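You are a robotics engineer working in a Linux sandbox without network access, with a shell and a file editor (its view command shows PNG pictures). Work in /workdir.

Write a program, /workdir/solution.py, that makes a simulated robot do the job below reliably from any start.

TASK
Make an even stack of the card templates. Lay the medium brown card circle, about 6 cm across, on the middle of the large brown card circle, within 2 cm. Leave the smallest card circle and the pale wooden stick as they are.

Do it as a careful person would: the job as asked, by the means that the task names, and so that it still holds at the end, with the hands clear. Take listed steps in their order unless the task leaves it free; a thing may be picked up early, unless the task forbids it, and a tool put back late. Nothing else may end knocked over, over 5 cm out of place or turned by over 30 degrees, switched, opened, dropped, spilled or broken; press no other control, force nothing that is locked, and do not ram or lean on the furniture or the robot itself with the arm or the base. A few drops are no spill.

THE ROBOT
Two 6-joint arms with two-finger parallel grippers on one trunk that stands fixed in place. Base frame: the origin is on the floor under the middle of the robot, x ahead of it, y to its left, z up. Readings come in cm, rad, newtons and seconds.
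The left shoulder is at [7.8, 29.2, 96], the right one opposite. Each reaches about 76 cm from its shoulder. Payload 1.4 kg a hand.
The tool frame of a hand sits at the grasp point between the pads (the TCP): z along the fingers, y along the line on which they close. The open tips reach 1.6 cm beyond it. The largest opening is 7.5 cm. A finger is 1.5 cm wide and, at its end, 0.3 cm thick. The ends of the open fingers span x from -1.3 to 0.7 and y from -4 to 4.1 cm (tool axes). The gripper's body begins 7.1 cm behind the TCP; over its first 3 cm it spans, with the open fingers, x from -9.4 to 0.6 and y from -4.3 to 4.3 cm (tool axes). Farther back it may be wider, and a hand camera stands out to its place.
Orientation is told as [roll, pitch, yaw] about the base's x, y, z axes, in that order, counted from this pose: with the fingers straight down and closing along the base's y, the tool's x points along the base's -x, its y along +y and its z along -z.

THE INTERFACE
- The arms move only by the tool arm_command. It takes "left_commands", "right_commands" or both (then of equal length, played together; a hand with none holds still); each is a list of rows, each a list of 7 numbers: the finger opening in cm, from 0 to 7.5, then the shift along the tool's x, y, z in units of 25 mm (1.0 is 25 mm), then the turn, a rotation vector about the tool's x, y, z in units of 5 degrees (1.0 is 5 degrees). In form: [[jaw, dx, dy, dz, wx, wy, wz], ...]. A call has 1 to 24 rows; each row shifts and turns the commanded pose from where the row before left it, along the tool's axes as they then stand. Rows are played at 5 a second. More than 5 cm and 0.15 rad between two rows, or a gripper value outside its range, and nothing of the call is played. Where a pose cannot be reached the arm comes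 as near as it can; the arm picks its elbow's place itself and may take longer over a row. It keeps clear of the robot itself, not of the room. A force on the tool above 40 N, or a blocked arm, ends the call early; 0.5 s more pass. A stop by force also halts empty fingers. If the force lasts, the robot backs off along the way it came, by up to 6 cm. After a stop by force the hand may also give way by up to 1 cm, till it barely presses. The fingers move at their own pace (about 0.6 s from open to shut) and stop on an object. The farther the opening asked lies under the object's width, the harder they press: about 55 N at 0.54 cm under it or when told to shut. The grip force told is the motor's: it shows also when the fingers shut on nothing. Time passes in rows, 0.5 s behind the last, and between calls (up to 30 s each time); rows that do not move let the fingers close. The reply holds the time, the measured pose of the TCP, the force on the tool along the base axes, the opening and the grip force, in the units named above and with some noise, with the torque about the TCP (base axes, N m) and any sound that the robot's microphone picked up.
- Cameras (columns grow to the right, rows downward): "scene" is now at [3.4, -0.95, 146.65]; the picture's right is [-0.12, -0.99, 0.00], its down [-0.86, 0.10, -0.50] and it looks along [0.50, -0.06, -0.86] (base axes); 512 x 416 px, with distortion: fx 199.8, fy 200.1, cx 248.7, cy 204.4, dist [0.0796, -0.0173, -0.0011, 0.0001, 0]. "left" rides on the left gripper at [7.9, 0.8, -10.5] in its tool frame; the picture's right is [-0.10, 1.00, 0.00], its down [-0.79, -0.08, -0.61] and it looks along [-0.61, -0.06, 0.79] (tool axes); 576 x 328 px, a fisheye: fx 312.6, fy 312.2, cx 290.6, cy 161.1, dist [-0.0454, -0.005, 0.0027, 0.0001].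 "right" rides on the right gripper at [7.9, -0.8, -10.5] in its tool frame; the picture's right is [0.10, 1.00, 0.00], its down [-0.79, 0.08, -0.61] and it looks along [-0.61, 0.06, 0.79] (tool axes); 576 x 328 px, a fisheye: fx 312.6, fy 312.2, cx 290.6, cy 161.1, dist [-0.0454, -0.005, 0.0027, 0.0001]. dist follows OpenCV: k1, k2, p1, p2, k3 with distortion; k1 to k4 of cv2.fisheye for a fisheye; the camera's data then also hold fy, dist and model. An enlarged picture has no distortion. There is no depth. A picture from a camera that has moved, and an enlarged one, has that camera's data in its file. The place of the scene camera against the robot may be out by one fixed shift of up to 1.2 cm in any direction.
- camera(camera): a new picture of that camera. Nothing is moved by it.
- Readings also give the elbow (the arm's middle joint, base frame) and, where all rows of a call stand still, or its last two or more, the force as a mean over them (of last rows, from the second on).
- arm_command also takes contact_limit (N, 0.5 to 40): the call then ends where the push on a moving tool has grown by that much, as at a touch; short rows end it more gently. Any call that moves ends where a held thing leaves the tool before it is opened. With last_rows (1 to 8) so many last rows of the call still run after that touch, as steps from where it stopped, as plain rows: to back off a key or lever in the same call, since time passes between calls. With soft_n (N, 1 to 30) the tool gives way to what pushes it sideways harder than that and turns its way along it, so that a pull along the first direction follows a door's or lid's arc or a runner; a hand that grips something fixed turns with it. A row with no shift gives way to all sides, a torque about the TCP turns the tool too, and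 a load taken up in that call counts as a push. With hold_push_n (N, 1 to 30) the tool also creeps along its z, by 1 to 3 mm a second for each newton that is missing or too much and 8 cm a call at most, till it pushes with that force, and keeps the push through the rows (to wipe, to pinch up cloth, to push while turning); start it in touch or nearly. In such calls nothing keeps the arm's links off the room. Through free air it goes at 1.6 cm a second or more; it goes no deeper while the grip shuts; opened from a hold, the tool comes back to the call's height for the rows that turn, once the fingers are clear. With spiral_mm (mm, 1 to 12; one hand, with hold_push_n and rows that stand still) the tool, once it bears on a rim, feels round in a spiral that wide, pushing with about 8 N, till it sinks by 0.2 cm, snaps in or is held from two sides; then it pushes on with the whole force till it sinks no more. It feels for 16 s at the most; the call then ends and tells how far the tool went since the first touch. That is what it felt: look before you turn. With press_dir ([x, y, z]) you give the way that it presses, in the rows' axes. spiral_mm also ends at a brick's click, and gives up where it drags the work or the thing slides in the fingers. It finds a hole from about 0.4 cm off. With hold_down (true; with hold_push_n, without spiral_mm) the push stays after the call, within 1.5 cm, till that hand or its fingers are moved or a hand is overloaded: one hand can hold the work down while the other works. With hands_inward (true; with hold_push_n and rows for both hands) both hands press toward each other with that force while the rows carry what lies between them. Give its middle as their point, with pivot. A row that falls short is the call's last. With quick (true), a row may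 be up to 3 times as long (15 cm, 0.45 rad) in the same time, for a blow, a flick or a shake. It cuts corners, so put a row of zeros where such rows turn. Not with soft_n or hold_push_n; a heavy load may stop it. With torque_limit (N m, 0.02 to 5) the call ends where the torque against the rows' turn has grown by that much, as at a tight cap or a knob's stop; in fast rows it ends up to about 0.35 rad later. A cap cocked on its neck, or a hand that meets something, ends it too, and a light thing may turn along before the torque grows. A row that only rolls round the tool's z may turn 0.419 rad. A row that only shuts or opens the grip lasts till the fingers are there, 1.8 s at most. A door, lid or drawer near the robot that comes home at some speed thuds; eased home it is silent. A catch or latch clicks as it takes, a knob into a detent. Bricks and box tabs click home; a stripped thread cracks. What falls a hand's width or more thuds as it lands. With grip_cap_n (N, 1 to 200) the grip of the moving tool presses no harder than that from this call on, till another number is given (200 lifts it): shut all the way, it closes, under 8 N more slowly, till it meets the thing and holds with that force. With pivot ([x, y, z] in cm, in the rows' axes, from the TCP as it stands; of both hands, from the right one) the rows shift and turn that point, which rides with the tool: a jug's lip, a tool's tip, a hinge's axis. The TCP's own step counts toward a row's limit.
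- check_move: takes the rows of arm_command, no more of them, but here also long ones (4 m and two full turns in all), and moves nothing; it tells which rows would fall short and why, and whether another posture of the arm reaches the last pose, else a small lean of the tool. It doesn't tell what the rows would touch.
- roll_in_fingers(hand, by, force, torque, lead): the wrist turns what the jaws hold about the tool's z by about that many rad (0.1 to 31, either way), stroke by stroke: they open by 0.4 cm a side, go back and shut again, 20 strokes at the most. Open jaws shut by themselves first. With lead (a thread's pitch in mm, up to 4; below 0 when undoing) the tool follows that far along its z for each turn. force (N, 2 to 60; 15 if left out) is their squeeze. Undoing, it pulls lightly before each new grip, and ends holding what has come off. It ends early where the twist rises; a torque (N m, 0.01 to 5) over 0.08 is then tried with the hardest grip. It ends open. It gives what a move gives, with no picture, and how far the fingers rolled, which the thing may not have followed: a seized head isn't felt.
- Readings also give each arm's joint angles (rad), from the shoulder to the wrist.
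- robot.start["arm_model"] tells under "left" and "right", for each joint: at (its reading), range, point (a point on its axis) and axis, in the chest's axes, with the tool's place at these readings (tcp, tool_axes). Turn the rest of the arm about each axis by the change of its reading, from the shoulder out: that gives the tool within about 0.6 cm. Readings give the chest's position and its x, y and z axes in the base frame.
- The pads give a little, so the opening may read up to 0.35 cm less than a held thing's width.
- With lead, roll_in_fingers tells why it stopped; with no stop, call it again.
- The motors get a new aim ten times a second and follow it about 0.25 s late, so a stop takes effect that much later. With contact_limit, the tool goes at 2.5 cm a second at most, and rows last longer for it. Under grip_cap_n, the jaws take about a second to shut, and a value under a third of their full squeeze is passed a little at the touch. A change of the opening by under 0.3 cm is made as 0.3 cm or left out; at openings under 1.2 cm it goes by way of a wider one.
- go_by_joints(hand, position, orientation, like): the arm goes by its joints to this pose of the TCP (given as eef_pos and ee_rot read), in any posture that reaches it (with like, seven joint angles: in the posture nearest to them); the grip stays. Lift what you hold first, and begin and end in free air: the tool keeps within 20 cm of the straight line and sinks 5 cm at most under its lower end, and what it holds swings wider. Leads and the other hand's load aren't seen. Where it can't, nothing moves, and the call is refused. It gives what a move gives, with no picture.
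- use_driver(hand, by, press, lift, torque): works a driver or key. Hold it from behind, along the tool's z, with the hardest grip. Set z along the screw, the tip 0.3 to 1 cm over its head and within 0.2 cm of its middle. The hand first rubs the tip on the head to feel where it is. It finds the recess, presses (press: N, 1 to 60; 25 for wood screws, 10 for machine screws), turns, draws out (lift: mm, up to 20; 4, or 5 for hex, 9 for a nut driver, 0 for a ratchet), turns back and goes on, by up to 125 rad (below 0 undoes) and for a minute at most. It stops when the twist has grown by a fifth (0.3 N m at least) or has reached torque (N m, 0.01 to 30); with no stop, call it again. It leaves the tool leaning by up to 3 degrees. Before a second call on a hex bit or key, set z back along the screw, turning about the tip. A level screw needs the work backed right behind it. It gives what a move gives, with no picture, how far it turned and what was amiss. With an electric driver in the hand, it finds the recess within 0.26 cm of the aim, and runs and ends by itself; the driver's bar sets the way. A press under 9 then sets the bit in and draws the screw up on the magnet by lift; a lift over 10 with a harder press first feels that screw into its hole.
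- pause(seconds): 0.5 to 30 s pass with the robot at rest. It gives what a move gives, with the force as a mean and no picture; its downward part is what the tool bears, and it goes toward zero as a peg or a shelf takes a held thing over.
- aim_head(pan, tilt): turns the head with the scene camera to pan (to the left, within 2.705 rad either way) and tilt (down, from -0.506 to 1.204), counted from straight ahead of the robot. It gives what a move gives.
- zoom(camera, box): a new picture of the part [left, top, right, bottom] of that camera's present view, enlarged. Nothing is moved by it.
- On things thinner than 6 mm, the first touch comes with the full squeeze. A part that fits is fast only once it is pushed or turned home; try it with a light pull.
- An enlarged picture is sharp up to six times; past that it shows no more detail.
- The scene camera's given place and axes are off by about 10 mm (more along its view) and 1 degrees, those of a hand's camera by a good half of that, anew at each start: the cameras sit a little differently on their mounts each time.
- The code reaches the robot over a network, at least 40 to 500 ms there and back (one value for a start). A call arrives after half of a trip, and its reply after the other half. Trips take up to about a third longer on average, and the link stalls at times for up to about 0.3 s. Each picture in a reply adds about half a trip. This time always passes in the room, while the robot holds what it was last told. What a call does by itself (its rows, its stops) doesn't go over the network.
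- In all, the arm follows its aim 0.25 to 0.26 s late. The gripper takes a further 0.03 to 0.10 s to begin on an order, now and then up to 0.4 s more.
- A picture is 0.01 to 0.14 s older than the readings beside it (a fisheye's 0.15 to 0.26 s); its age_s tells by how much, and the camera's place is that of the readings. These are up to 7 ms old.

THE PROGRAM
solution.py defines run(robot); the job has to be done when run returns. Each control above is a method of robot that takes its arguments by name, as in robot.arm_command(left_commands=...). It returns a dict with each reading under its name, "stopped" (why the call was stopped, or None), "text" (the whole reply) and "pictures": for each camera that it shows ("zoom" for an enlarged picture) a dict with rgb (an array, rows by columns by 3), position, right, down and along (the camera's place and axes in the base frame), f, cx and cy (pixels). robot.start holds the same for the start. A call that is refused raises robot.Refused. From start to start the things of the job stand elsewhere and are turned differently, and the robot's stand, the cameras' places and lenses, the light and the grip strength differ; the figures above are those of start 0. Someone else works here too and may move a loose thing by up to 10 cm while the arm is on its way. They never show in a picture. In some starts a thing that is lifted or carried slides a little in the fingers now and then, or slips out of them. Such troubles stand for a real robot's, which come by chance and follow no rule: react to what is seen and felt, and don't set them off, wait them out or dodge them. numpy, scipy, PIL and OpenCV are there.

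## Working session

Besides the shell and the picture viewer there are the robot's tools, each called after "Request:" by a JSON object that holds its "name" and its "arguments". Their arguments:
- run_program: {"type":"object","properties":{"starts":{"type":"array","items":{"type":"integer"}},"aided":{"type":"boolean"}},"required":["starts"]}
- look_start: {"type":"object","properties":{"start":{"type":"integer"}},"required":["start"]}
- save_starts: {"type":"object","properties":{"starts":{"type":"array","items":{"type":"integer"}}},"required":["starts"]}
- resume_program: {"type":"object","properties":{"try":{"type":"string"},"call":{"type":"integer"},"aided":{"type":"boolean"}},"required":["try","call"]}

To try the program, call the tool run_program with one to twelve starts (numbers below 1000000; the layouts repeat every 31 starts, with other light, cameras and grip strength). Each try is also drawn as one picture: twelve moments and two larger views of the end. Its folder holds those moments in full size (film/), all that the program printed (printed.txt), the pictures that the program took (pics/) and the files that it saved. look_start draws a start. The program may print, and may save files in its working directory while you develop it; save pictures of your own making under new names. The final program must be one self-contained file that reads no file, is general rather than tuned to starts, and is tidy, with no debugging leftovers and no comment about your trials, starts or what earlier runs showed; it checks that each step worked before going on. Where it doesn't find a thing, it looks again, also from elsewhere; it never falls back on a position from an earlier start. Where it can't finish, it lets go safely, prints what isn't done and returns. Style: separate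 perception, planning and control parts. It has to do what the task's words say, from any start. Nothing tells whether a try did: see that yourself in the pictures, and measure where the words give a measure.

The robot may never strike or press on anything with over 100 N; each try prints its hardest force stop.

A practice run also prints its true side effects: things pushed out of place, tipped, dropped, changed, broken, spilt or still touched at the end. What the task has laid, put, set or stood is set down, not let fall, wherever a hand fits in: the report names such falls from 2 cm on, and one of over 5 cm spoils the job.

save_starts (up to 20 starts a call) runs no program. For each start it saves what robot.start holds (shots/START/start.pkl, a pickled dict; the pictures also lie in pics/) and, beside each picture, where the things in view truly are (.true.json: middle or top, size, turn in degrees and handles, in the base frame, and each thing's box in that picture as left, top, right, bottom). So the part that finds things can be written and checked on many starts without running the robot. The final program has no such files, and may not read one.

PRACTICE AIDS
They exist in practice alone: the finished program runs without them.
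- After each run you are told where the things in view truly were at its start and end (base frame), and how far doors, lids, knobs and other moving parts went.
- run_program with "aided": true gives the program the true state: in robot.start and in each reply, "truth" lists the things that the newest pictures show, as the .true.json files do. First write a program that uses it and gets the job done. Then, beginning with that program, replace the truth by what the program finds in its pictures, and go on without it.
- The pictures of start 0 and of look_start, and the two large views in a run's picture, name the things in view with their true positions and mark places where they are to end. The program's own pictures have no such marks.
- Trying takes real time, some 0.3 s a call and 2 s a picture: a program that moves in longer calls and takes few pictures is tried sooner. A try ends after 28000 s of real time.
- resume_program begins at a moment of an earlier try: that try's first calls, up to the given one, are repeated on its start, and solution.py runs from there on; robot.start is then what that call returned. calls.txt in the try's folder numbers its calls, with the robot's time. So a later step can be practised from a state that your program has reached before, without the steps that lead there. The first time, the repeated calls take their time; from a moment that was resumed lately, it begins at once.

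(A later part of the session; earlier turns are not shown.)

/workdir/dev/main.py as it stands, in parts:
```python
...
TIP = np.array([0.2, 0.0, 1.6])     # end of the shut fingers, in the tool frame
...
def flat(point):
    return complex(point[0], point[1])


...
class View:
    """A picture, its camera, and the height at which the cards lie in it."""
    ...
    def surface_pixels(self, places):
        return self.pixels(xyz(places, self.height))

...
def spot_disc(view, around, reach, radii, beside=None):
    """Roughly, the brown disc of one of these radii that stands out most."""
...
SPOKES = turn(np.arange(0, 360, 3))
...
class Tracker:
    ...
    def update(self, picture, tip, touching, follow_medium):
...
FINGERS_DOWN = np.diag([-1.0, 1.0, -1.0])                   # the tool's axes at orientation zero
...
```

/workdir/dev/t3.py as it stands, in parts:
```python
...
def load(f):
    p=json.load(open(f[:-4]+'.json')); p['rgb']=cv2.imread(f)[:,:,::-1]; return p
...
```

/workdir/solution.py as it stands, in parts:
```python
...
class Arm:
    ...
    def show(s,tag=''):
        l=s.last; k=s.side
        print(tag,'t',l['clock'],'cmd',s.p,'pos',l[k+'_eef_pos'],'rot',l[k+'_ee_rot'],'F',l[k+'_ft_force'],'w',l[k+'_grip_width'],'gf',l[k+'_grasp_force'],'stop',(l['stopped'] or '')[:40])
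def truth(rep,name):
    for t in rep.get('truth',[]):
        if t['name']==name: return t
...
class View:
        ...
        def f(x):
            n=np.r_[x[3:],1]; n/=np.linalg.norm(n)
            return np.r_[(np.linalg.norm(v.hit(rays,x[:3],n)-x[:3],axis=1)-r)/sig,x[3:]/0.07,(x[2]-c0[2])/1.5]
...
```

```bash
cd /workdir && ls dev runs | head -80 && cat dev/lg.sh && ls runs/020_start1 && sed -n 1,60p dev/lib0.py && cat runs/020_start1/calls.txt | head -20
```

```text
dev:
col0.py
e1.py
e2.py
e3.py
e4.py
e5.py
fin0.py
lg.sh
lib0.py
main.py
mont.py
per0.py
t1.py
t2.py
t3.py
t4.py
t5.py
t6.py
t7.py
t8.py

runs:
002_start0
003_start1
004_start1
005_start1
006_start1
007_start1
008_start1
009_start1
010_start9
011_start9
012_start9
013_start9
014_start14
014_start9
015_start14
016_start0
016_start1
017_start1
018_start1
019_start10
019_start2
019_start7
020_start1
d=$(ls -d /workdir/runs/* | tail -1); echo $d; cat $d/log.txt | sed 's/ w [0-9.]* gf [-0-9.]* stop//' | sed -z 's/\n      dq/ dq/g' | sed 's/ T \[.*//'
calls.txt
film
film.png
log.txt
pics
printed.txt
solution.py
survey.pkl
import numpy as np, pickle, time
from scipy.spatial.transform import Rotation as Rot
np.set_printoptions(precision=2, suppress=True, linewidth=160)
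R0=np.diag([-1.,1.,-1.])
def rpy2R(r): return Rot.from_euler('xyz',r).as_matrix()@R0
def R2rpy(R): return Rot.from_matrix(R@R0.T).as_euler('xyz')
class Halt(Exception): pass
class Arm:
    def __init__(s,robot,side):
        s.r=robot; s.side=side; s.last=robot.start
        s.p,s.R=s.meas(); s.jaw=float(np.clip(robot.start[side+'_grip_width'],0,7.5))
    def meas(s): return np.array(s.last[s.side+'_eef_pos']),rpy2R(s.last[s.side+'_ee_rot'])
    def rows(s,p,R=None,jaw=None,step=3.0,astep=0.13,n=None):
        R=s.R if R is None else R
        jaw=s.jaw if jaw is None else jaw
        p=np.array(p,float)
        rv=Rot.from_matrix(s.R.T@R).as_rotvec()
        n=n or max(1,int(np.ceil(max(np.linalg.norm(p-s.p)/step,np.linalg.norm(rv)/astep))))
        out=[]; Rc=s.R.copy()
        for i in range(n):
            d=Rc.T@(p-s.p)/n
            out.append([float(jaw),*map(float,d/2.5),*map(float,np.degrees(rv/n)/5)])
            Rc=Rc@Rot.from_rotvec(rv/n).as_matrix()
        s.p,s.R,s.jaw=p,R,jaw
        return out
    def play(s,rows,tag='',**kw):
        for i in range(0,len(rows),24):
            s.last=s.r.arm_command(**{s.side+'_commands':rows[i:i+24]},**kw)
            s.show(tag)
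            if s.last['stopped'] or 'out of reach' in s.last['text']:
                print('   HALT',s.last['stopped'] or s.last['text'][:300].replace('\n','|'),'|cmd',s.p,'meas',s.meas()[0])
                s.p,s.R=s.meas(); raise Halt()
        return s.last
    def go(s,p,R=None,jaw=None,step=3.0,tag='',n=None,hold=0,**kw):
        rows=s.rows(p,R,jaw,step,n=n)
        return s.play(rows+[[s.jaw,0,0,0,0,0,0]]*hold,tag,**kw)
    def show(s,tag=''):
        l=s.last; k=s.side
        print(tag,'t',l['clock'],'cmd',s.p,'pos',l[k+'_eef_pos'],'rot',l[k+'_ee_rot'],'F',l[k+'_ft_force'],'w',l[k+'_grip_width'],'gf',l[k+'_grasp_force'],'stop',(l['stopped'] or '')[:40])
def truth(rep,name):
    for t in rep.get('truth',[]):
        if t['name']==name: return t
def tshow(rep):
    for t in rep.get('truth',[]):
        if t['name'] in('medium card circle','large card circle'): print('   ',t['name'][:6],t['centre'],t.get('top_z'),[c[2] for c in t.get('own_corners',[])],t.get('lies_open'),end='')
    print()
class Kin:
    def __init__(s,start,side):
        m=start['arm_model'][side]
        s.idx=[i for i,r in enumerate(m['range']) if r[1]>r[0]]
        s.at=np.array(m['at'])[s.idx]; s.rng=np.array(m['range'])[s.idx]
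        o=np.array(start['chest position']); C=np.array(start['chest axes']).T
        s.pt=np.array(m['point'])[s.idx]@C.T+o; s.ax=np.array(m['axis'])[s.idx]@C.T
        s.ax/=np.linalg.norm(s.ax,axis=1)[:,None]
        s.tcp=C@np.array(m['tcp'])+o; s.T=Rot.from_matrix(C@np.array(m['tool_axes']).T).as_matrix()
    def fk(s,q):
        R=np.eye(3); t=np.zeros(3); P=[];A=[]
        for i in range(6):
            P.append(R@s.pt[i]+t); A.append(R@s.ax[i])
            Ri=Rot.from_rotvec(s.ax[i]*(q[i]-s.at[i])).as_matrix()
1 2.1 s arm_command
2 4.3 s arm_command
3 4.5 s camera
4 8.6 s arm_command
5 10.0 s arm_command
6 11.2 s arm_command
7 12.4 s arm_command
8 14.0 s arm_command
9 15.5 s arm_command
10 16.7 s arm_command
11 17.0 s camera
12 18.3 s arm_command
13 19.9 s arm_command
14 21.1 s arm_command
15 22.4 s arm_command
16 23.6 s arm_command
17 25.2 s arm_command
18 26.8 s arm_command
19 27.1 s camera
20 29.6 s arm_command
```

```bash
cd /workdir && cat > dev/dbg.py <<'EOF'


# ======================= dev-only wrapper =======================
import pickle as _pk, time as _tm, traceback as _tb, functools as _ft
np.set_printoptions(precision=2, suppress=True, linewidth=170)
_LOG = []
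def _log(*a):
    with open('log.txt', 'a') as f: f.write(' '.join(str(x) for x in a) + '\n')
def _c(z): return f"({z.real:.2f},{z.imag:.2f})"
def _truth(rep):
    out = {}
    for t in rep.get('truth', []) or []:
        if t['name'] in ('medium card circle', 'large card circle'):
            out[t['name'][0]] = t
    return out
class _Proxy:
    def __init__(s, robot):
        s._r = robot; s.start = robot.start; s.Refused = robot.Refused; s.n = 0; s.truth = {}; s.pics = []
    def __getattr__(s, name):
        fn = getattr(s._r, name)
        def call(**kw):
            try: rep = fn(**kw)
            except Exception as e:
                _log('   !!', name, repr(e)[:300]); raise
            s.n += 1
            s.truth.update(_truth(rep))
            line = f"   [{s.n}] {name} t={rep.get('clock')}"
            if name in ('arm_command', 'go_by_joints'):
                side = kw.get('hand') or ('left' if 'left_commands' in kw else 'right')
                M = Rotation.from_euler('xyz', rep[side + '_ee_rot']).as_matrix() @ FINGERS_DOWN
                tip = np.array(rep[side + '_eef_pos']) + M @ TIP
                line += f" {side[0]} n={len(kw.get(side + '_commands', []))} tip={tip} F={rep[side + '_ft_force']} w={rep[side + '_grip_width']}"
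                if rep['stopped']: line += ' STOP ' + rep['stopped']
            if name in ('camera', 'zoom'):
                s.pics.append((s.n, rep['pictures']))
                if 'l' in s.truth and 'm' in s.truth:
                    L, M = (flat(s.truth[k]['centre']) for k in 'lm')
                    line += f" TRUE L={_c(L)} M-L={_c(M - L)} |{abs(M - L):.2f}| mz={s.truth['m']['centre'][2]} lz={s.truth['l']['centre'][2]}"
            _log(line)
            return rep
        return call
def _trace(cls, name, after=None):
    fn = getattr(cls, name)
    @_ft.wraps(fn)
    def w(self, *a, **k):
        txt = ', '.join(_c(x) if isinstance(x, complex) else (f"{x:.2f}" if isinstance(x, float) else (str(x) if isinstance(x, (int, bool)) else getattr(x, 'side', '.'))) for x in a)
        if not after: _log(f"{getattr(self, 'side', '')} {name}({txt})")
        t0 = _tm.process_time()
        r = fn(self, *a, **k)
        if after: _log(after(self, r, a), f"cpu {_tm.process_time() - t0:.1f}")
        return r
    setattr(cls, name, w)
for _n in ('land', 'press', 'drag', 'lift', 'hover', 'come_near', 'park', 'back_off'): _trace(Hand, _n)
for _n in ('stack', 'cross_rim', 'withdraw', 'slide_to_middle', 'move_large', 'touch'): _trace(Job, _n)
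def _tr(t, r, a):
    _STATE.append(dict(n=_P.n, tracker=copy.copy(t), tip=a[1]))
    return (f"  TRACK L={_c(t.large.centre)} M-L={_c(t.medium.centre - t.large.centre)} |{abs(t.medium.centre - t.large.centre):.2f}| tip-M={_c(flat(a[1]) - t.medium.centre)} |{abs(flat(a[1]) - t.medium.centre):.2f}|"
            f" h={t.height:.2f} tilt={np.degrees(t.tilt)} yaw={np.degrees(t.yaw):.1f} range={t.tip_range:.2f} px={t.tip_pixel}")
_trace(Tracker, 'update', _tr)
_trace(Job, 'survey', lambda j, l, a: f"SURVEY L={_c(l.large.centre)} r={l.large.radius:.2f} M-L={_c(l.medium.centre - l.large.centre)} r={l.medium.radius:.2f}")
def _wrapf(name, show):
    fn = globals()[name]
    def w(*a, **k):
        t0 = _tm.process_time(); r = fn(*a, **k); _log('  ', name, show(r), f"cpu {_tm.process_time() - t0:.1f}"); return r
    globals()[name] = w
_wrapf('plan_route', lambda r: ' '.join(_c(getattr(r, k)) for k in ('via', 'launch', 'landing', 'grip')))
_wrapf('plan_slider', lambda r: f"z={r[:, 2]} x={r[:, 0]}")
_wrapf('plan_holder', lambda r: f"{_c(r[0])} z={r[1][:, 2]} x={r[1][:, 0]}")
_wrapf('find_outline', lambda r: r and _c(r.centre))
_wrapf('has_changed', str)
_STATE = []
_real_run = run
_print = print
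def print(*a):
    _log('PRINT', *a); _print(*a)
def run(robot):
    global _P
    open('log.txt', 'w').close()
    _P = _Proxy(robot)
    try:
        _real_run(_P)
    except Exception:
        _log(_tb.format_exc()); _print(_tb.format_exc())
    finally:
        st = [dict(n=e['n'], tip=e['tip'], **{k: (v if not isinstance(v, Disc) else (v.centre, v.radius)) for k, v in e['tracker'].__dict__.items() if k != 'view'},
                   origin=e['tracker'].view.origin, axes=e['tracker'].view.axes) for e in _STATE]
        with open('dbg.pkl', 'wb') as f: _pk.dump(dict(pics=_P.pics, states=st), f)
EOF
cat > dev/mk.sh <<'EOF'
cat /workdir/dev/main.py /workdir/dev/dbg.py > /workdir/solution.py
EOF
cat > dev/lg.sh <<'EOF'
d=${1:-$(ls -d /workdir/runs/* | tail -1)}; echo $d; cat $d/log.txt
EOF
bash dev/mk.sh; python -c "import ast;ast.parse(open('solution.py').read())"
```

```text
(no output)
```

Request:
{"name": "run_program", "arguments": {"starts": [1], "aided": true}}

```text
start 1: the program ran to its end; ended at 356 s after 292 calls; force stops 0; side effects: none; picture: runs/021_start1/film.png
truly, at the start (base frame, cm): medium card circle middle [45.5, -5.7, 75.3], its own corners [[43.3, -3.5, 75.3], [43.3, -7.8, 75.3], [47.6, -7.8, 75.3], [47.7, -3.5, 75.3]], 100% lying open; large card circle middle [33.0, -15.0, 75.3], its own corners [[27.3, -9.3, 75.3], [27.3, -20.7, 75.3], [38.7, -20.7, 75.3], [38.7, -9.3, 75.3]], 100% lying open; wooden stuffing stick middle [54.2, -9.8, 75.9], turned 89.0 degrees; small card circle middle [49.6, -11.1, 75.3], its own corners [[48.2, -9.7, 75.3], [48.2, -12.5, 75.3], [50.9, -12.5, 75.3], [50.9, -9.7, 75.3]], 100% lying open; lilac felt sheet middle [31.4, 6.4, 75.4], its own corners [[21.8, 17.4,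 75.3], [19.7, -4.2, 75.1], [40.6, -6.7, 75.4], [39.8, 19.8, 75.4]], 100% lying open; pink felt sheet middle [32.2, 17.8, 75.4], its own corners [[20.7, 26.0, 75.1], [19.6, 12.8, 75.1], [39.0, 5.4, 75.5], [42.0, 32.1, 75.2]], 100% lying open; metal ruler middle [36.1, -28.3, 75.1], turned 14.0 degrees; cutting mat middle [39.6, 0.6, 75.1], turned -90.0 degrees; short pencil middle [44.5, 4.5, 75.7], turned -78.0 degrees; purple felt offcut middle [50.6, 12.2, 75.5], its own corners [[47.3, 22.8, 75.4], [45.4, 2.1, 75.4], [57.5, -1.3, 75.4], [50.2, 25.2, 75.3]], 100% lying open; small white felt dot middle [36.5, -38.5, 75.1], its own corners [[35.1, -37.1, 75.1], [35.1, -39.9, 75.1], [37.9, -39.9, 75.1], [37.9, -37.1, 75.1]], 100% lying open; pink felt circle middle [30.0, -37.5, 75.1], its own corners [[27.9, -35.4, 75.1], [27.9, -39.6, 75.1], [32.1, -39.6, 75.1], [32.1, -35.4, 75.1]], 100% lying open; drawing compass middle [55.1, 14.9, 75.7], turned -90.0 degrees; doll leg middle [47.4, 29.6, 77.1], turned to -0.0 degrees (shut -12.0, open 85.0); pink felt circle middle [22.8, -38.0, 75.1], its own corners [[20.7, -35.9, 75.1], [20.7, -40.1, 75.1], [24.9, -40.1, 75.1], [24.9, -35.9, 75.1]], 100% lying open; blue felt offcut middle [37.1, 36.1, 75.1], its own corners [[27.6, 31.6, 75.1], [25.5, 26.8, 75.1], [43.6, 28.7, 75.1], [44.7, 54.1, 75.1]], 100% lying open
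truly, at the end (base frame, cm): medium card circle middle [40.8, -11.0, 75.4], its own corners [[38.4, -9.1, 75.4], [38.9, -13.4, 75.5], [43.1, -12.9, 75.4], [42.7, -8.6, 75.3]], 100% lying open; large card circle middle [33.0, -15.0, 75.3], its own corners [[27.3, -9.3, 75.3], [27.3, -20.8, 75.3], [38.7, -20.8, 75.3], [38.7, -9.3, 75.3]], 100% lying open; wooden stuffing stick middle [54.2, -9.8, 75.9], turned 89.0 degrees; small card circle middle [49.6, -11.1, 75.3], its own corners [[48.2, -9.8, 75.3], [48.2, -12.5, 75.3], [50.9, -12.5, 75.3], [50.9, -9.8, 75.3]], 100% lying open; pink felt circle middle [30.0, -37.5, 75.1], its own corners [[27.9, -35.4, 75.1], [27.9, -39.6, 75.1], [32.1, -39.6, 75.1], [32.1, -35.4, 75.1]], 100% lying open; pink felt circle middle [22.8, -38.0, 75.1], its own corners [[20.7, -35.9, 75.1], [20.7, -40.1, 75.1], [24.9, -40.1, 75.1], [24.9, -35.9, 75.1]], 100% lying open; metal ruler middle [36.1, -28.3, 75.1], turned 14.0 degrees; blue felt offcut middle [37.1, 36.1, 75.1], its own corners [[27.6, 31.6, 75.1], [25.5, 26.8, 75.1], [43.6, 28.7, 75.1], [44.7, 54.1, 75.1]], 100% lying open; small white felt dot middle [36.5, -38.5, 75.1], its own corners [[35.1, -37.1, 75.1], [35.1, -39.9, 75.1], [37.9, -39.9, 75.1], [37.9, -37.1, 75.1]], 100% lying open; lilac felt circle middle [30.0, -44.5, 75.1], its own corners [[27.9, -42.4, 75.1], [27.9, -46.6, 75.1], [32.1, -46.6, 75.1], [32.1, -42.4, 75.1]], 100% lying open; doll ear middle [49.5, 48.9, 97.3], turned to 0.5 degrees (shut -60.0, open 60.0); lilac felt circle middle [22.8, -45.0, 75.1], its own corners [[20.7, -42.9, 75.1], [20.7, -47.1, 75.1], [24.9, -47.1, 75.1], [24.9, -42.9, 75.1]], 100% lying open; pink felt sheet middle [32.2, 17.8, 75.4], its own corners [[20.7, 26.0, 75.1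], [19.6, 12.8, 75.1], [39.0, 5.4, 75.5], [42.0, 32.1, 75.2]], 100% lying open; rolled felt strip middle [35.7, 46.9, 76.3], its own corners [[37.3, 46.2, 77.4], [36.4, 45.6, 75.2], [34.5, 48.0, 75.4], [35.3, 48.6, 77.5]], 30% lying open; near doll arm middle [46.5, 44.5, 81.7], turned to 0.0 degrees (shut -40.0, open 170.0); doll leg middle [47.4, 29.6, 77.1], turned to -0.0 degrees (shut -12.0, open 85.0)
truly, parts that move: doll leg turns from -12 (shut) to 85 (open) degrees: -0 at the start, -0 to -0 on the way, -0 at the end; doll ear turns from -60 (shut) to 60 (open) degrees: 0.1 at the start, 0.1 to 0.5 on the way, 0.5 at the end; near doll arm turns from -40 (shut) to 170 (open) degrees: 0 at the start, 0 to 0 on the way, 0 at the end; compass leg turns from 8 (shut) to 90 (open) degrees: 48.1 at the start, 48.1 to 48.1 on the way, 48.1 at the end
Setback: the hand's camera does not show the card where it should be.
Setback: the hand's camera does not show the card where it should be.
Setback: the hand's camera does not show the card where it should be.
Setback: the hand's camera does not show the card where it should be.
Setback: the hand's camera does not show the card where it should be.
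Setback: the hand's camera does not show the card where it should be.
Setback: the hand's camera does not show the card where it should be.
Setback: the hand's camera does not show the card where it should be.
Setback: the hand's camera does not show the card where it should be.
Not done: the medium card is not stacked on the large one; the medium card is 9.0 cm from the middle of the large one.
```

```bash
cd /workdir && bash dev/lg.sh | head -170 | cut -c1-220
```

```text
/workdir/runs/021_start1
left park(0)
   [1] go_by_joints t=1.3 l n=0 tip=[27.41 31.94 98.29] F=[3.6, -1.2, 1.1] w=7.5
right park(0)
   [2] go_by_joints t=2.6 r n=0 tip=[ 26.98 -31.85  98.29] F=[3.0, 1.3, 2.9] w=7.5
   [3] aim_head t=4.0
   [4] camera t=None TRUE L=(33.00,-15.00) M-L=(12.50,9.30) |15.58| mz=75.3 lz=75.3
   [5] zoom t=None TRUE L=(33.00,-15.00) M-L=(12.50,9.30) |15.58| mz=75.3 lz=75.3
SURVEY L=(33.07,-16.06) r=8.30 M-L=(12.95,9.51) r=3.07 cpu 0.4
 stack(.)
   plan_route (11.51,7.90) (10.07,6.29) (9.92,3.35) (2.10,1.31) cpu 0.3
   plan_slider z=[ 0.12 -0.45 -0.88] x=[-0.67  0.62 -0.41] cpu 0.1
 touch(left, ., ., True, (2.10,1.31), 0.25)
left come_near((48.12,-5.23), .)
   [6] go_by_joints t=7.0 l n=0 tip=[46.5   0.11 86.38] F=[-4.7, 1.7, 0.4] w=7.5
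   [7] arm_command t=9.2 l n=4 tip=[46.49  0.1  86.37] F=[-0.6, -0.7, 1.2] w=0.0
   [8] camera t=None TRUE L=(33.00,-15.00) M-L=(12.50,9.30) |15.58| mz=75.3 lz=75.3
  TRACK L=(33.12,-14.38) M-L=(12.91,9.48) |16.02| tip-M=(0.46,5.00) |5.03| h=74.96 tilt=[-2.35 -1.6 ] yaw=0.1 range=14.27 px=[294.67 129.  ] cpu 0.1
left hover((48.13,-3.59), 77.96)
   [9] arm_command t=11.6 l n=6 tip=[48.11 -3.83 78.14] F=[-6.0, 3.6, 0.2] w=0.0
   [10] arm_command t=12.8 l n=2 tip=[48.33 -3.78 78.08] F=[3.1, -1.3, 1.1] w=0.0
   [11] arm_command t=14.2 l n=2 tip=[48.03 -3.59 77.63] F=[6.0, -3.8, -0.7] w=0.0
   [12] camera t=None TRUE L=(33.00,-15.00) M-L=(12.50,9.30) |15.58| mz=75.3 lz=75.3
  TRACK L=(33.37,-13.72) M-L=(12.82,8.88) |15.59| tip-M=(1.84,1.25) |2.23| h=75.12 tilt=[ 0.15 -3.54] yaw=0.1 range=14.27 px=[294.23 130.  ] cpu 0.1
left land((48.28,-3.53), 75.12, 3.00)
left hover((48.28,-3.53), 76.42)
   [13] arm_command t=15.8 l n=2 tip=[48.26 -3.7  76.68] F=[-11.6, 6.8, 1.3] w=0.0
   [14] arm_command t=16.9 l n=2 tip=[48.5  -3.49 76.62] F=[-2.0, 1.9, 0.9] w=0.0
   [15] arm_command t=18.2 l n=2 tip=[48.48 -3.5  76.58] F=[1.4, -1.2, 0.2] w=0.0
   [16] arm_command t=19.4 l n=2 tip=[48.5  -3.47 76.36] F=[-4.9, 2.3, 2.0] w=0.0
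   [17] arm_command t=20.5 l n=2 tip=[48.54 -3.63 76.23] F=[6.2, -2.4, 1.3] w=0.0
   [18] arm_command t=21.7 l n=2 tip=[48.58 -3.58 75.76] F=[0.0, -0.1, 0.6] w=0.0
   [19] arm_command t=22.9 l n=2 tip=[48.62 -3.57 75.38] F=[-2.8, 1.4, 0.8] w=0.0
   [20] arm_command t=24.7 l n=5 tip=[48.38 -3.66 75.1 ] F=[-5.0, 3.3, 4.0] w=0.0
   [21] arm_command t=25.9 l n=2 tip=[48.41 -3.62 75.11] F=[-1.4, 1.8, 4.1] w=0.0
   [22] camera t=None TRUE L=(33.00,-15.00) M-L=(12.50,9.30) |15.58| mz=75.4 lz=75.3
  TRACK L=(33.14,-14.22) M-L=(12.87,9.15) |15.79| tip-M=(2.40,1.44) |2.81| h=75.11 tilt=[-2.02 -2.15] yaw=0.1 range=14.00 px=[294.91 128.  ] cpu 0.1
left lift()
   [23] arm_command t=27.7 l n=3 tip=[48.46 -3.61 75.22] F=[-2.4, 1.3, 0.3] w=0.0
   [24] arm_command t=29.1 l n=3 tip=[48.28 -3.48 76.06] F=[-0.1, 0.9, -2.5] w=0.0
left land((48.10,-3.76), 75.11, 3.00)
left hover((48.10,-3.76), 76.41)
   [25] arm_command t=30.2 l n=2 tip=[48.25 -3.8  76.46] F=[2.8, 0.1, -0.9] w=0.0
   [26] arm_command t=31.5 l n=2 tip=[47.92 -3.72 76.31] F=[6.1, -3.0, -0.9] w=0.0
   [27] arm_command t=32.6 l n=2 tip=[47.98 -3.67 76.28] F=[-6.1, 4.1, -0.8] w=0.0
   [28] arm_command t=33.8 l n=2 tip=[47.96 -3.75 76.29] F=[-4.6, 4.1, 0.3] w=0.0
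   [29] arm_command t=35.0 l n=2 tip=[48.12 -3.82 76.34] F=[-4.2, 2.1, 0.1] w=0.0
   [30] arm_command t=36.2 l n=2 tip=[48.4  -3.97 76.42] F=[-1.4, 1.6, -0.1] w=0.0
   [31] arm_command t=37.4 l n=2 tip=[48.48 -4.11 76.35] F=[2.2, -0.8, 0.7] w=0.0
   [32] arm_command t=39.3 l n=6 tip=[47.73 -3.29 75.22] F=[-3.6, 2.0, 2.5] w=0.0
   [33] arm_command t=40.9 l n=4 tip=[47.71 -3.31 75.18] F=[-2.5, 1.7, 5.8] w=0.0
   [34] camera t=None TRUE L=(33.00,-15.00) M-L=(12.50,9.30) |15.58| mz=75.3 lz=75.3
  TRACK L=(33.17,-14.38) M-L=(12.86,9.28) |15.86| tip-M=(1.68,1.80) |2.46| h=75.18 tilt=[-2.48 -2.01] yaw=0.1 range=13.94 px=[295.36 128.  ] cpu 0.1
left lift()
   [35] arm_command t=42.7 l n=2 tip=[47.72 -3.35 75.16] F=[-1.8, 1.1, 2.8] w=0.0
   [36] arm_command t=44.0 l n=3 tip=[47.73 -3.24 76.4 ] F=[-1.1, 0.5, -3.2] w=0.0
left land((48.42,-4.13), 75.18, 3.00)
left hover((48.42,-4.13), 76.48)
   [37] arm_command t=45.2 l n=2 tip=[48.6  -4.26 76.96] F=[-3.1, 3.2, 1.3] w=0.0
   [38] arm_command t=46.4 l n=2 tip=[48.45 -4.2  76.8 ] F=[2.1, -0.4, 1.2] w=0.0
   [39] arm_command t=47.6 l n=2 tip=[48.46 -4.18 76.62] F=[-0.7, 1.4, 1.5] w=0.0
   [40] arm_command t=48.8 l n=2 tip=[48.49 -4.21 76.24] F=[0.3, 0.5, 2.6] w=0.0
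   [41] arm_command t=49.9 l n=2 tip=[48.45 -4.22 75.87] F=[0.2, 0.5, 2.6] w=0.0
   [42] arm_command t=51.1 l n=2 tip=[48.33 -4.17 75.19] F=[-6.5, 5.7, 3.1] w=0.0
   [43] arm_command t=52.9 l n=5 tip=[48.4  -3.98 75.12] F=[0.2, 0.1, 5.9] w=0.0
   [44] camera t=None TRUE L=(33.00,-15.00) M-L=(12.50,9.30) |15.58| mz=75.3 lz=75.3
  TRACK L=(33.20,-14.30) M-L=(12.84,9.24) |15.82| tip-M=(2.36,1.07) |2.59| h=75.12 tilt=[-2.48 -1.97] yaw=0.1 range=13.94 px=[295.33 128.  ] cpu 0.1
   [45] zoom t=None TRUE L=(33.00,-15.00) M-L=(12.50,9.30) |15.58| mz=75.3 lz=75.3
   has_changed False cpu 0.2
 cross_rim(left, ., .)
left drag((-1.33,-1.34), 2.00)
   [46] arm_command t=56.2 l n=7 tip=[47.53 -5.21 75.21] F=[5.1, -1.8, 1.9] w=0.0
   [47] arm_command t=57.4 l n=2 tip=[47.4  -5.24 75.2 ] F=[7.0, -2.1, 1.2] w=0.0
   [48] arm_command t=58.4 l n=1 tip=[47.   -5.35 75.18] F=[0.7, 1.3, 3.2] w=0.0
   [49] camera t=None TRUE L=(33.00,-15.00) M-L=(11.00,8.30) |13.78| mz=75.3 lz=75.3
  TRACK L=(33.06,-14.40) M-L=(11.42,8.33) |14.13| tip-M=(2.53,0.71) |2.63| h=75.18 tilt=[-2.58 -1.86] yaw=0.1 range=13.97 px=[295.12 128.  ] cpu 0.1
left drag((-1.34,-2.04), 2.00)
   [50] arm_command t=60.8 l n=6 tip=[45.75 -7.03 75.19] F=[-2.9, 3.5, 3.1] w=0.0
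   [51] arm_command t=61.8 l n=1 tip=[45.67 -7.28 75.18] F=[-4.4, 5.6, 3.7] w=0.0
   [52] camera t=None TRUE L=(33.00,-15.00) M-L=(9.40,6.90) |11.66| mz=75.3 lz=75.3
  TRACK L=(33.16,-14.31) M-L=(9.78,6.93) |11.99| tip-M=(2.74,0.09) |2.74| h=75.18 tilt=[-2.64 -1.66] yaw=0.1 range=14.05 px=[294.73 129.  ] cpu 0.1
left drag((0.29,-0.64), 2.00)
   [53] arm_command t=63.6 l n=3 tip=[45.98 -7.75 75.18] F=[-8.4, 6.9, 3.5] w=0.0
   [54] camera t=None TRUE L=(33.00,-15.00) M-L=(9.70,6.50) |11.68| mz=75.3 lz=75.3
  TRACK L=(33.25,-14.41) M-L=(10.01,6.55) |11.96| tip-M=(2.72,0.11) |2.72| h=75.18 tilt=[-2.61 -1.53] yaw=0.1 range=13.96 px=[295.12 128.  ] cpu 0.1
left press(10.00)
   [55] arm_command t=66.8 l n=10 tip=[46.07 -7.4  75.05] F=[-6.3, 4.9, 10.0] w=0.0
left drag((-0.09,-3.20), 1.50)
   [56] arm_command t=69.5 l n=9 tip=[45.99 -8.75 75.13] F=[1.4, 4.3, 9.3] w=0.0
   [57] arm_command t=71.1 l n=4 tip=[ 46.15 -10.19  75.12] F=[-6.3, 8.9, 10.9] w=0.0
   [58] arm_command t=72.7 l n=4 tip=[ 46.07 -10.27  75.14] F=[0.9, 5.5, 13.2] w=0.0
   [59] arm_command t=73.9 l n=2 tip=[ 46.06 -10.52  75.12] F=[2.3, 4.1, 11.4] w=0.0
   [60] camera t=None TRUE L=(33.00,-15.00) M-L=(9.80,3.90) |10.55| mz=75.4 lz=75.3
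  TRACK L=(33.42,-14.12) M-L=(9.86,3.61) |10.50| tip-M=(2.78,-0.01) |2.78| h=75.12 tilt=[-1.41 -4.76] yaw=0.1 range=13.72 px=[295.33 128.  ] cpu 0.1
left press(3.00)
   [61] arm_command t=77.1 l n=9 tip=[ 46.35 -10.53  75.26] F=[6.0, -4.2, 2.5] w=0.0
 slide_to_middle(left, right, ., .)
left drag((-1.06,-0.39), 2.00)
   [62] arm_command t=78.8 l n=5 tip=[ 45.73 -10.85  75.25] F=[9.9, -4.4, 2.5] w=0.0
   [63] arm_command t=79.8 l n=1 tip=[ 45.53 -10.89  75.23] F=[1.0, 1.3, 3.3] w=0.0
   [64] arm_command t=80.8 l n=1 tip=[ 45.43 -10.94  75.25] F=[8.3, -3.7, 2.5] w=0.0
   [65] camera t=None TRUE L=(33.00,-15.00) M-L=(9.00,3.50) |9.66| mz=75.4 lz=75.3
  TRACK L=(33.95,-14.47) M-L=(8.61,3.66) |9.35| tip-M=(2.88,-0.12) |2.88| h=75.25 tilt=[-2.16 -5.21] yaw=0.1 range=13.40 px=[295.12 128.  ] cpu 0.1
   plan_holder (-4.97,-3.88) z=[ 0.14  0.11 -0.98] x=[-0.16  0.98  0.08] cpu 0.1
 touch(right, ., ., False, (-4.97,-3.88), 0.80)
right come_near((28.10,-19.94), .)
   [66] go_by_joints t=82.8 r n=0 tip=[ 26.66 -21.36  87.19] F=[3.7, -0.9, 0.9] w=7.5
   [67] arm_command t=85.0 r n=4 tip=[ 26.48 -21.36  87.09] F=[0.0, 0.6, 0.9] w=0.0
   [68] camera t=None TRUE L=(33.00,-15.00) M-L=(9.00,3.50) |9.66| mz=75.4 lz=75.3
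PRINT Setback: the hand's camera does not show the card where it should be.
left back_off()
left lift(2.00)
   [69] arm_command t=86.9 l n=3 tip=[ 45.41 -10.71  75.25] F=[-11.0, 8.9, 1.9] w=0.0
   [70] arm_command t=88.5 l n=4 tip=[ 45.35 -10.93  76.87] F=[9.8, -7.4, -1.5] w=0.0
   [71] arm_command t=90.3 l n=5 tip=[44.77 -7.66 84.92] F=[-0.8, 0.4, -0.5] w=0.0
right back_off()
right lift(2.00)
   [72] arm_command t=91.8 r n=3 tip=[ 26.48 -21.35  89.17] F=[-1.6, -0.4, -3.1] w=0.0
left park(0)
   [73] go_by_joints t=93.4 l n=0 tip=[27.11 31.76 97.9 ] F=[2.1, -0.1, 0.7] w=0.0
right park(0)
   [74] go_by_joints t=94.9 r n=0 tip=[ 26.76 -31.63  98.16] F=[-4.8, 2.3, -2.5] w=0.0
   [75] aim_head t=96.2
   [76] camera t=None TRUE L=(33.00,-15.00) M-L=(8.70,3.50) |9.38| mz=75.4 lz=75.3
   [77] zoom t=None TRUE L=(33.00,-15.00) M-L=(8.70,3.50) |9.38| mz=75.4 lz=75.3
SURVEY L=(33.06,-16.09) r=8.30 M-L=(9.05,3.62) r=3.07 cpu 0.3
 stack(.)
   plan_slider z=[ 0.1  -0.5  -0.86] x=[-0.53  0.71 -0.47] cpu 0.1
 touch(left, ., ., True, (1.74,0.70), 0.50)
left come_near((43.84,-11.78), .)
   [78] go_by_joints t=98.8 l n=0 tip=[42.03 -5.68 85.55] F=[-5.6, 4.1, -0.5] w=0.0
   [79] arm_command t=100.5 l n=4 tip=[42.27 -5.69 85.71] F=[-4.7, 1.5, -0.4] w=0.0
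   [80] camera t=None TRUE L=(33.00,-15.00) M-L=(8.70,3.50) |9.38| mz=75.4 lz=75.3
  TRACK L=(33.71,-14.02) M-L=(8.94,3.58) |9.63| tip-M=(-0.38,4.75) |4.77| h=74.80 tilt=[-1.64 -1.34] yaw=1.3 range=14.26 px=[294.55 129.  ] cpu 0.0
left hover((44.39,-9.75), 77.80)
   [81] arm_command t=103.0 l n=6 tip=[44.27 -9.8  77.91] F=[-7.3, 7.4, 1.7] w=0.0
   [82] camera t=None TRUE L=(33.00,-15.00) M-L=(8.70,3.50) |9.38| mz=75.4 lz=75.3
  TRACK L=(33.41,-14.55) M-L=(9.01,3.78) |9.77| tip-M=(1.85,0.97) |2.09| h=75.13 tilt=[-1.99 -1.16] yaw=1.3 range=14.26 px=[294.75 129.  ] cpu 0.1
left land((44.16,-10.07), 75.13, 3.00)
left hover((44.16,-10.07), 76.43)
   [83] arm_command t=104.6 l n=2 tip=[ 44.05 -10.11  76.45] F=[0.7, 0.9, 1.0] w=0.0
   [84] arm_command t=105.7 l n=2 tip=[ 44.02 -10.07  76.04] F=[-0.4, 0.8, 1.3] w=0.0
   [85] arm_command t=106.9 l n=2 tip=[ 44.03 -10.12  75.61] F=[-0.7, 1.5, 1.4] w=0.0
   [86] arm_command t=108.0 l n=2 tip=[ 44.07 -10.15  75.2 ] F=[-0.5, 1.3, 2.2] w=0.0
   [87] arm_command t=109.2 l n=2 tip=[ 44.13 -10.22  75.2 ] F=[0.1, 0.8, 3.4] w=0.0
   [88] arm_command t=111.0 l n=5 tip=[ 44.16 -10.12  75.12] F=[2.4, -1.8, 5.4] w=0.0
   [89] camera t=None TRUE L=(33.00,-15.00) M-L=(8.80,3.50) |9.47| mz=75.4 lz=75.3
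  TRACK L=(33.46,-14.54) M-L=(9.05,3.75) |9.79| tip-M=(1.65,0.67) |1.78| h=75.12 tilt=[-2.61 -1.29] yaw=1.3 range=14.12 px=[295.12 128.  ] cpu 0.0
   [90] zoom t=None TRUE L=(33.00,-15.00) M-L=(8.80,3.50) |9.47| mz=75.4 lz=75.3
   has_changed False cpu 0.2
 slide_to_middle(left, right, ., .)
left drag((-0.39,-0.16), 2.00)
   [91] arm_command t=113.6 l n=4 tip=[ 43.98 -10.23  75.22] F=[9.5, -5.0, 1.3] w=0.0
   [92] arm_command t=114.7 l n=1 tip=[ 43.91 -10.23  75.19] F=[6.1, -2.6, 1.4] w=0.0
   [93] camera t=None TRUE L=(33.00,-15.00) M-L=(8.70,3.40) |9.34| mz=75.4 lz=75.3
  TRACK L=(33.31,-14.54) M-L=(8.94,3.68) |9.66| tip-M=(1.66,0.63) |1.78| h=75.19 tilt=[-2.53 -1.42] yaw=1.3 range=14.16 px=[295.12 128.  ] cpu 0.1
   plan_holder (-5.01,-3.83) z=[ 0.25  0.19 -0.95] x=[-0.16  0.97  0.15] cpu 0.1
 touch(right, ., ., False, (-5.01,-3.83), 0.80)
right come_near((28.05,-19.92), .)
   [94] go_by_joints t=116.8 r n=0 tip=[ 25.28 -22.31  86.87] F=[4.3, -1.1, 2.1] w=0.0
   [95] arm_command t=118.4 r n=4 tip=[ 25.21 -22.3   86.77] F=[3.1, -1.4, 1.1] w=0.0
   [96] camera t=None TRUE L=(33.00,-15.00) M-L=(8.60,3.40) |9.25| mz=75.4 lz=75.3
PRINT Setback: the hand's camera does not show the card where it should be.
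left back_off()
left lift(2.00)
   [97] arm_command t=120.0 l n=2 tip=[ 44.03 -10.18  75.23] F=[-3.1, 2.8, 0.2] w=0.0
   [98] arm_command t=121.6 l n=4 tip=[ 43.84 -10.14  76.81] F=[-2.2, 1.2, -1.6] w=0.0
   [99] arm_command t=123.3 l n=5 tip=[43.43 -6.56 84.67] F=[7.2, -5.8, 0.0] w=0.0
right back_off()
right lift(2.00)
```

View /workdir/runs/021_start1/film.png

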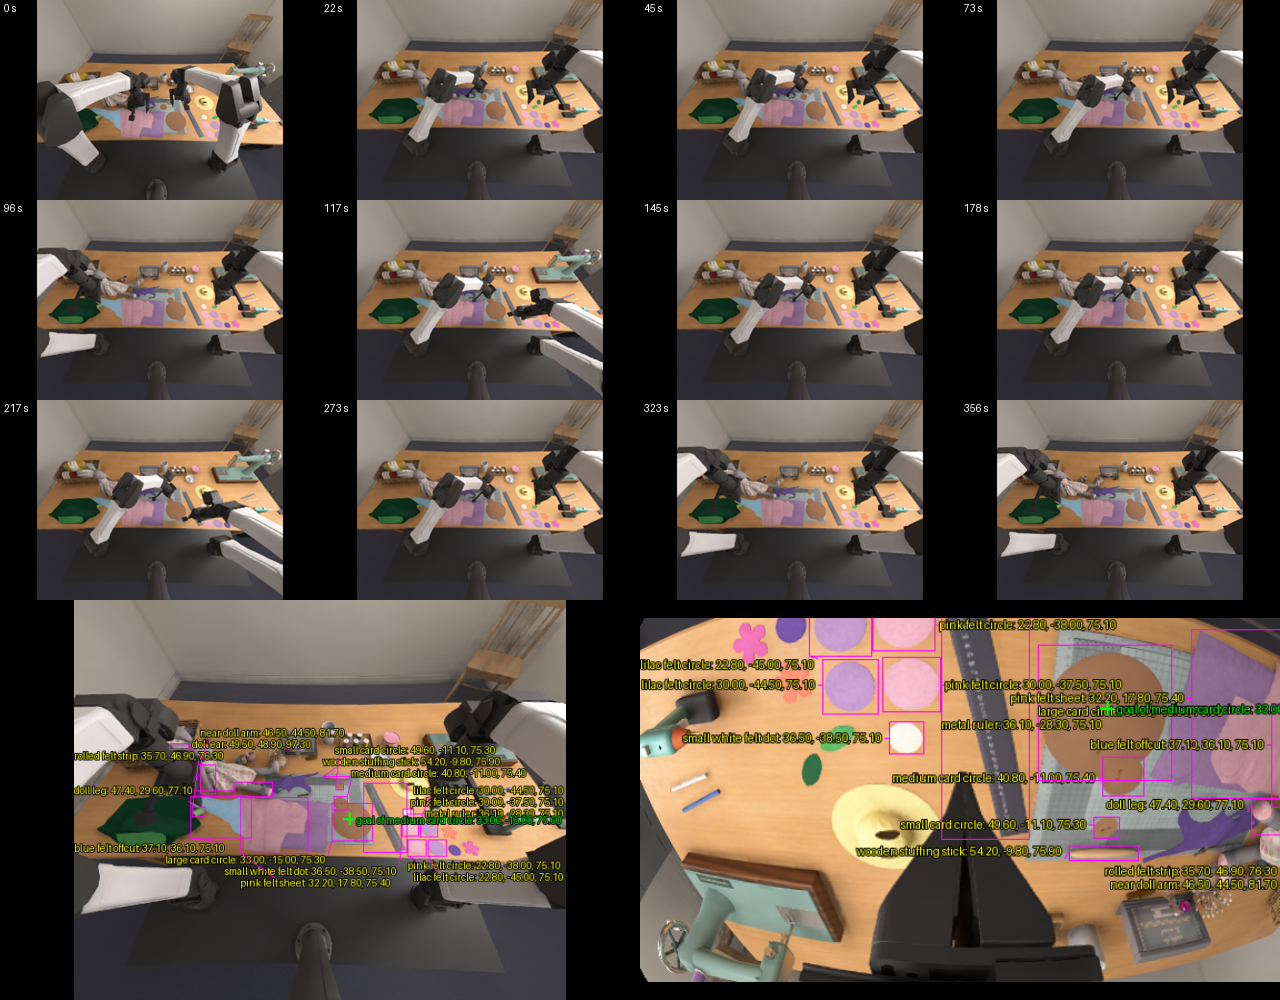

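```bash
cd /workdir && cat > dev/pv.py <<'EOF'
# usage: pv.py rundir out.png n1 n2 ...   draws the tracker's discs on the pictures of those calls
import sys, pickle, numpy as np, cv2
sys.path.insert(0,'/workdir/dev')
import main as m
d=pickle.load(open(sys.argv[1]+'/dbg.pkl','rb'))
pics=dict(d['pics']); st={s['n']:s for s in d['states']}
out=[]
for n in map(int,sys.argv[3:]):
    p=list(pics[n].values())[0]
    im=np.ascontiguousarray(p['rgb'][...,::-1]).copy()
    if n in st:
        s=st[n]; v=m.View(p,s['height']); v.origin=s['origin']; v.axes=s['axes']
        for (c,r),col in ((s['large'],(0,255,0)),(s['medium'],(255,255,0))):
            for q in v.surface_pixels(c+r*m.SPOKES[::3]): cv2.circle(im,tuple(int(round(x)) for x in q),1,col,-1)
        if s['tip_pixel'] is not None: cv2.circle(im,tuple(int(x) for x in s['tip_pixel']),2,(0,0,255),-1)
    im=cv2.resize(im,(576,int(im.shape[0]*576/im.shape[1])))
    im=np.vstack([im,np.zeros((max(0,328-im.shape[0]),576,3),np.uint8)])
    cv2.putText(im,str(n),(5,20),0,0.7,(0,255,255),2); out.append(im)
H=max(o.shape[0] for o in out); out=[np.vstack([o,np.zeros((H-o.shape[0],576,3),np.uint8)]) for o in out]
if len(out)%2: out.append(out[0]*0)
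cv2.imwrite(sys.argv[2],np.vstack([np.hstack(out[i:i+2]) for i in range(0,len(out),2)]))
EOF
python dev/pv.py runs/021_start1 v0.png 8 44 60 65 68 96
```

```text
(no output)
```

View /workdir/v0.png

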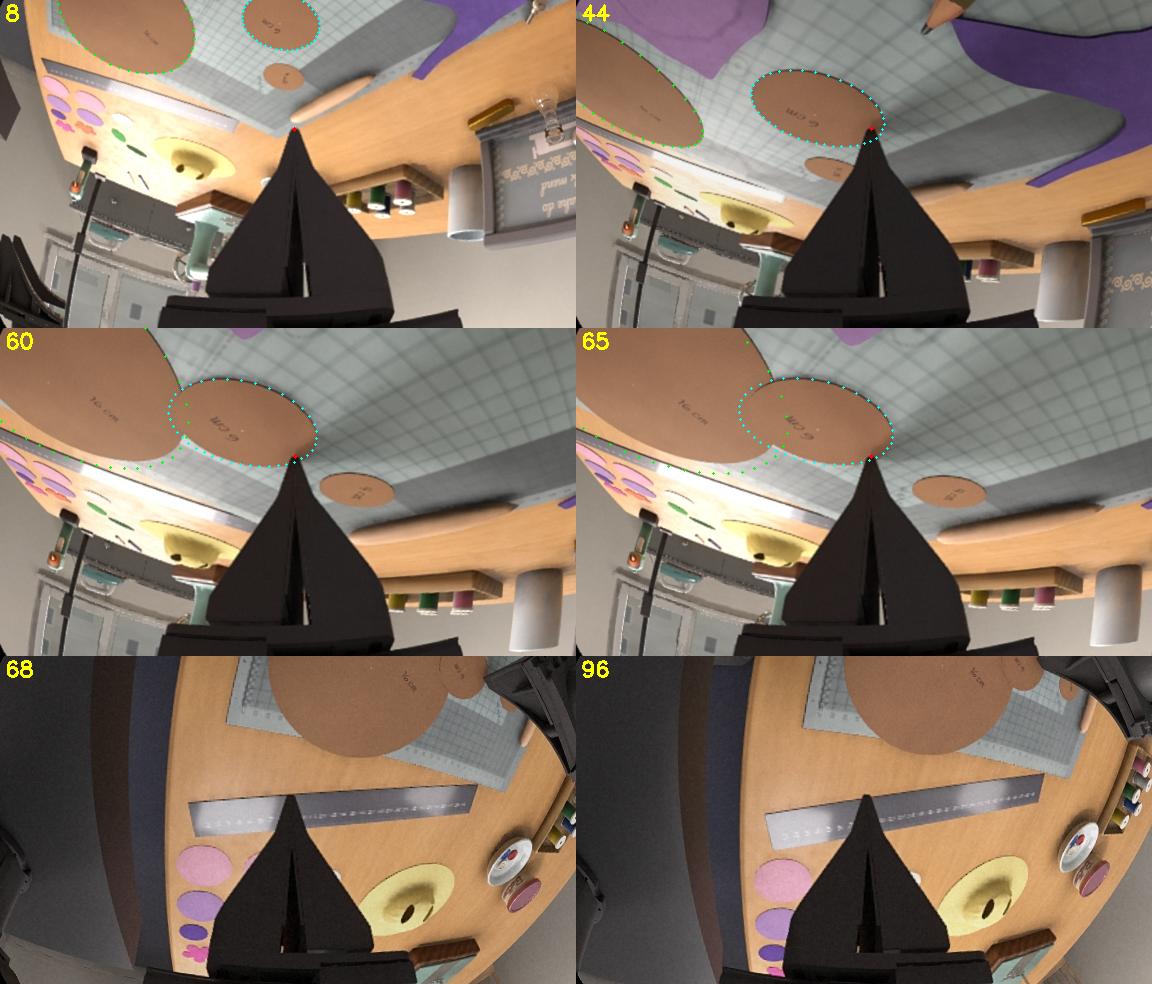

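```bash
cd /workdir && python - <<'EOF'
import pickle,sys,numpy as np,cv2
sys.path.insert(0,'dev'); import main as m
np.set_printoptions(precision=2,suppress=True,linewidth=170)
d=pickle.load(open('runs/021_start1/dbg.pkl','rb')); pics=dict(d['pics'])
for n,pts in ((68,dict(card=(360,50),wood=(360,115),wood2=(230,110),mat=(250,50),finger=(290,200))),(44,dict(card=(240,100),large=(50,80),mat=(300,50),lilac=(120,20),wood=(520,200),finger=(295,200))),(5,{})):
    v=m.View(list(pics[n].values())[0])
    for k,(x,y) in pts.items():
        print(n,k,[f"{c[y-4:y+4,x-4:x+4].mean():.2f}±{c[y-4:y+4,x-4:x+4].std():.3f}" for c in (v.warmth,v.tint,v.light)])
v=m.View(pics[68]['right'])
print(m.spot_disc(v,33.07-16.06j,6,8.3*np.array([.93,1,1.07])))
im=pics[5]['zoom']['rgb'][...,::-1]
v=m.View(pics[5]['zoom'])
t=np.clip((v.tint+0.15)/0.3*255,0,255).astype(np.uint8)
cv2.imwrite('v0.png',np.hstack([im,cv2.cvtColor(t,cv2.COLOR_GRAY2BGR)]))
EOF
```

```text
68 card ['0.60±0.009', '-0.02±0.006', '4.69±0.011']
68 wood ['0.67±0.010', '0.05±0.005', '4.95±0.016']
68 wood2 ['0.53±0.006', '0.02±0.006', '5.04±0.006']
68 mat ['-0.02±0.008', '0.01±0.005', '4.94±0.086']
68 finger ['0.20±0.064', '-0.05±0.034', '3.19±0.391']
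44 card ['0.61±0.005', '-0.02±0.003', '4.68±0.008']
44 large ['0.56±0.004', '-0.02±0.004', '4.71±0.009']
44 mat ['-0.02±0.004', '0.03±0.002', '4.89±0.027']
44 lilac ['-0.01±0.004', '-0.27±0.002', '4.89±0.008']
44 wood ['0.74±0.010', '0.07±0.003', '4.97±0.008']
44 finger ['0.18±0.035', '-0.04±0.013', '3.04±0.414']
Disc(centre=np.complex128(34.3565-19.490666666666666j), radius=np.float64(7.719000000000001))
```

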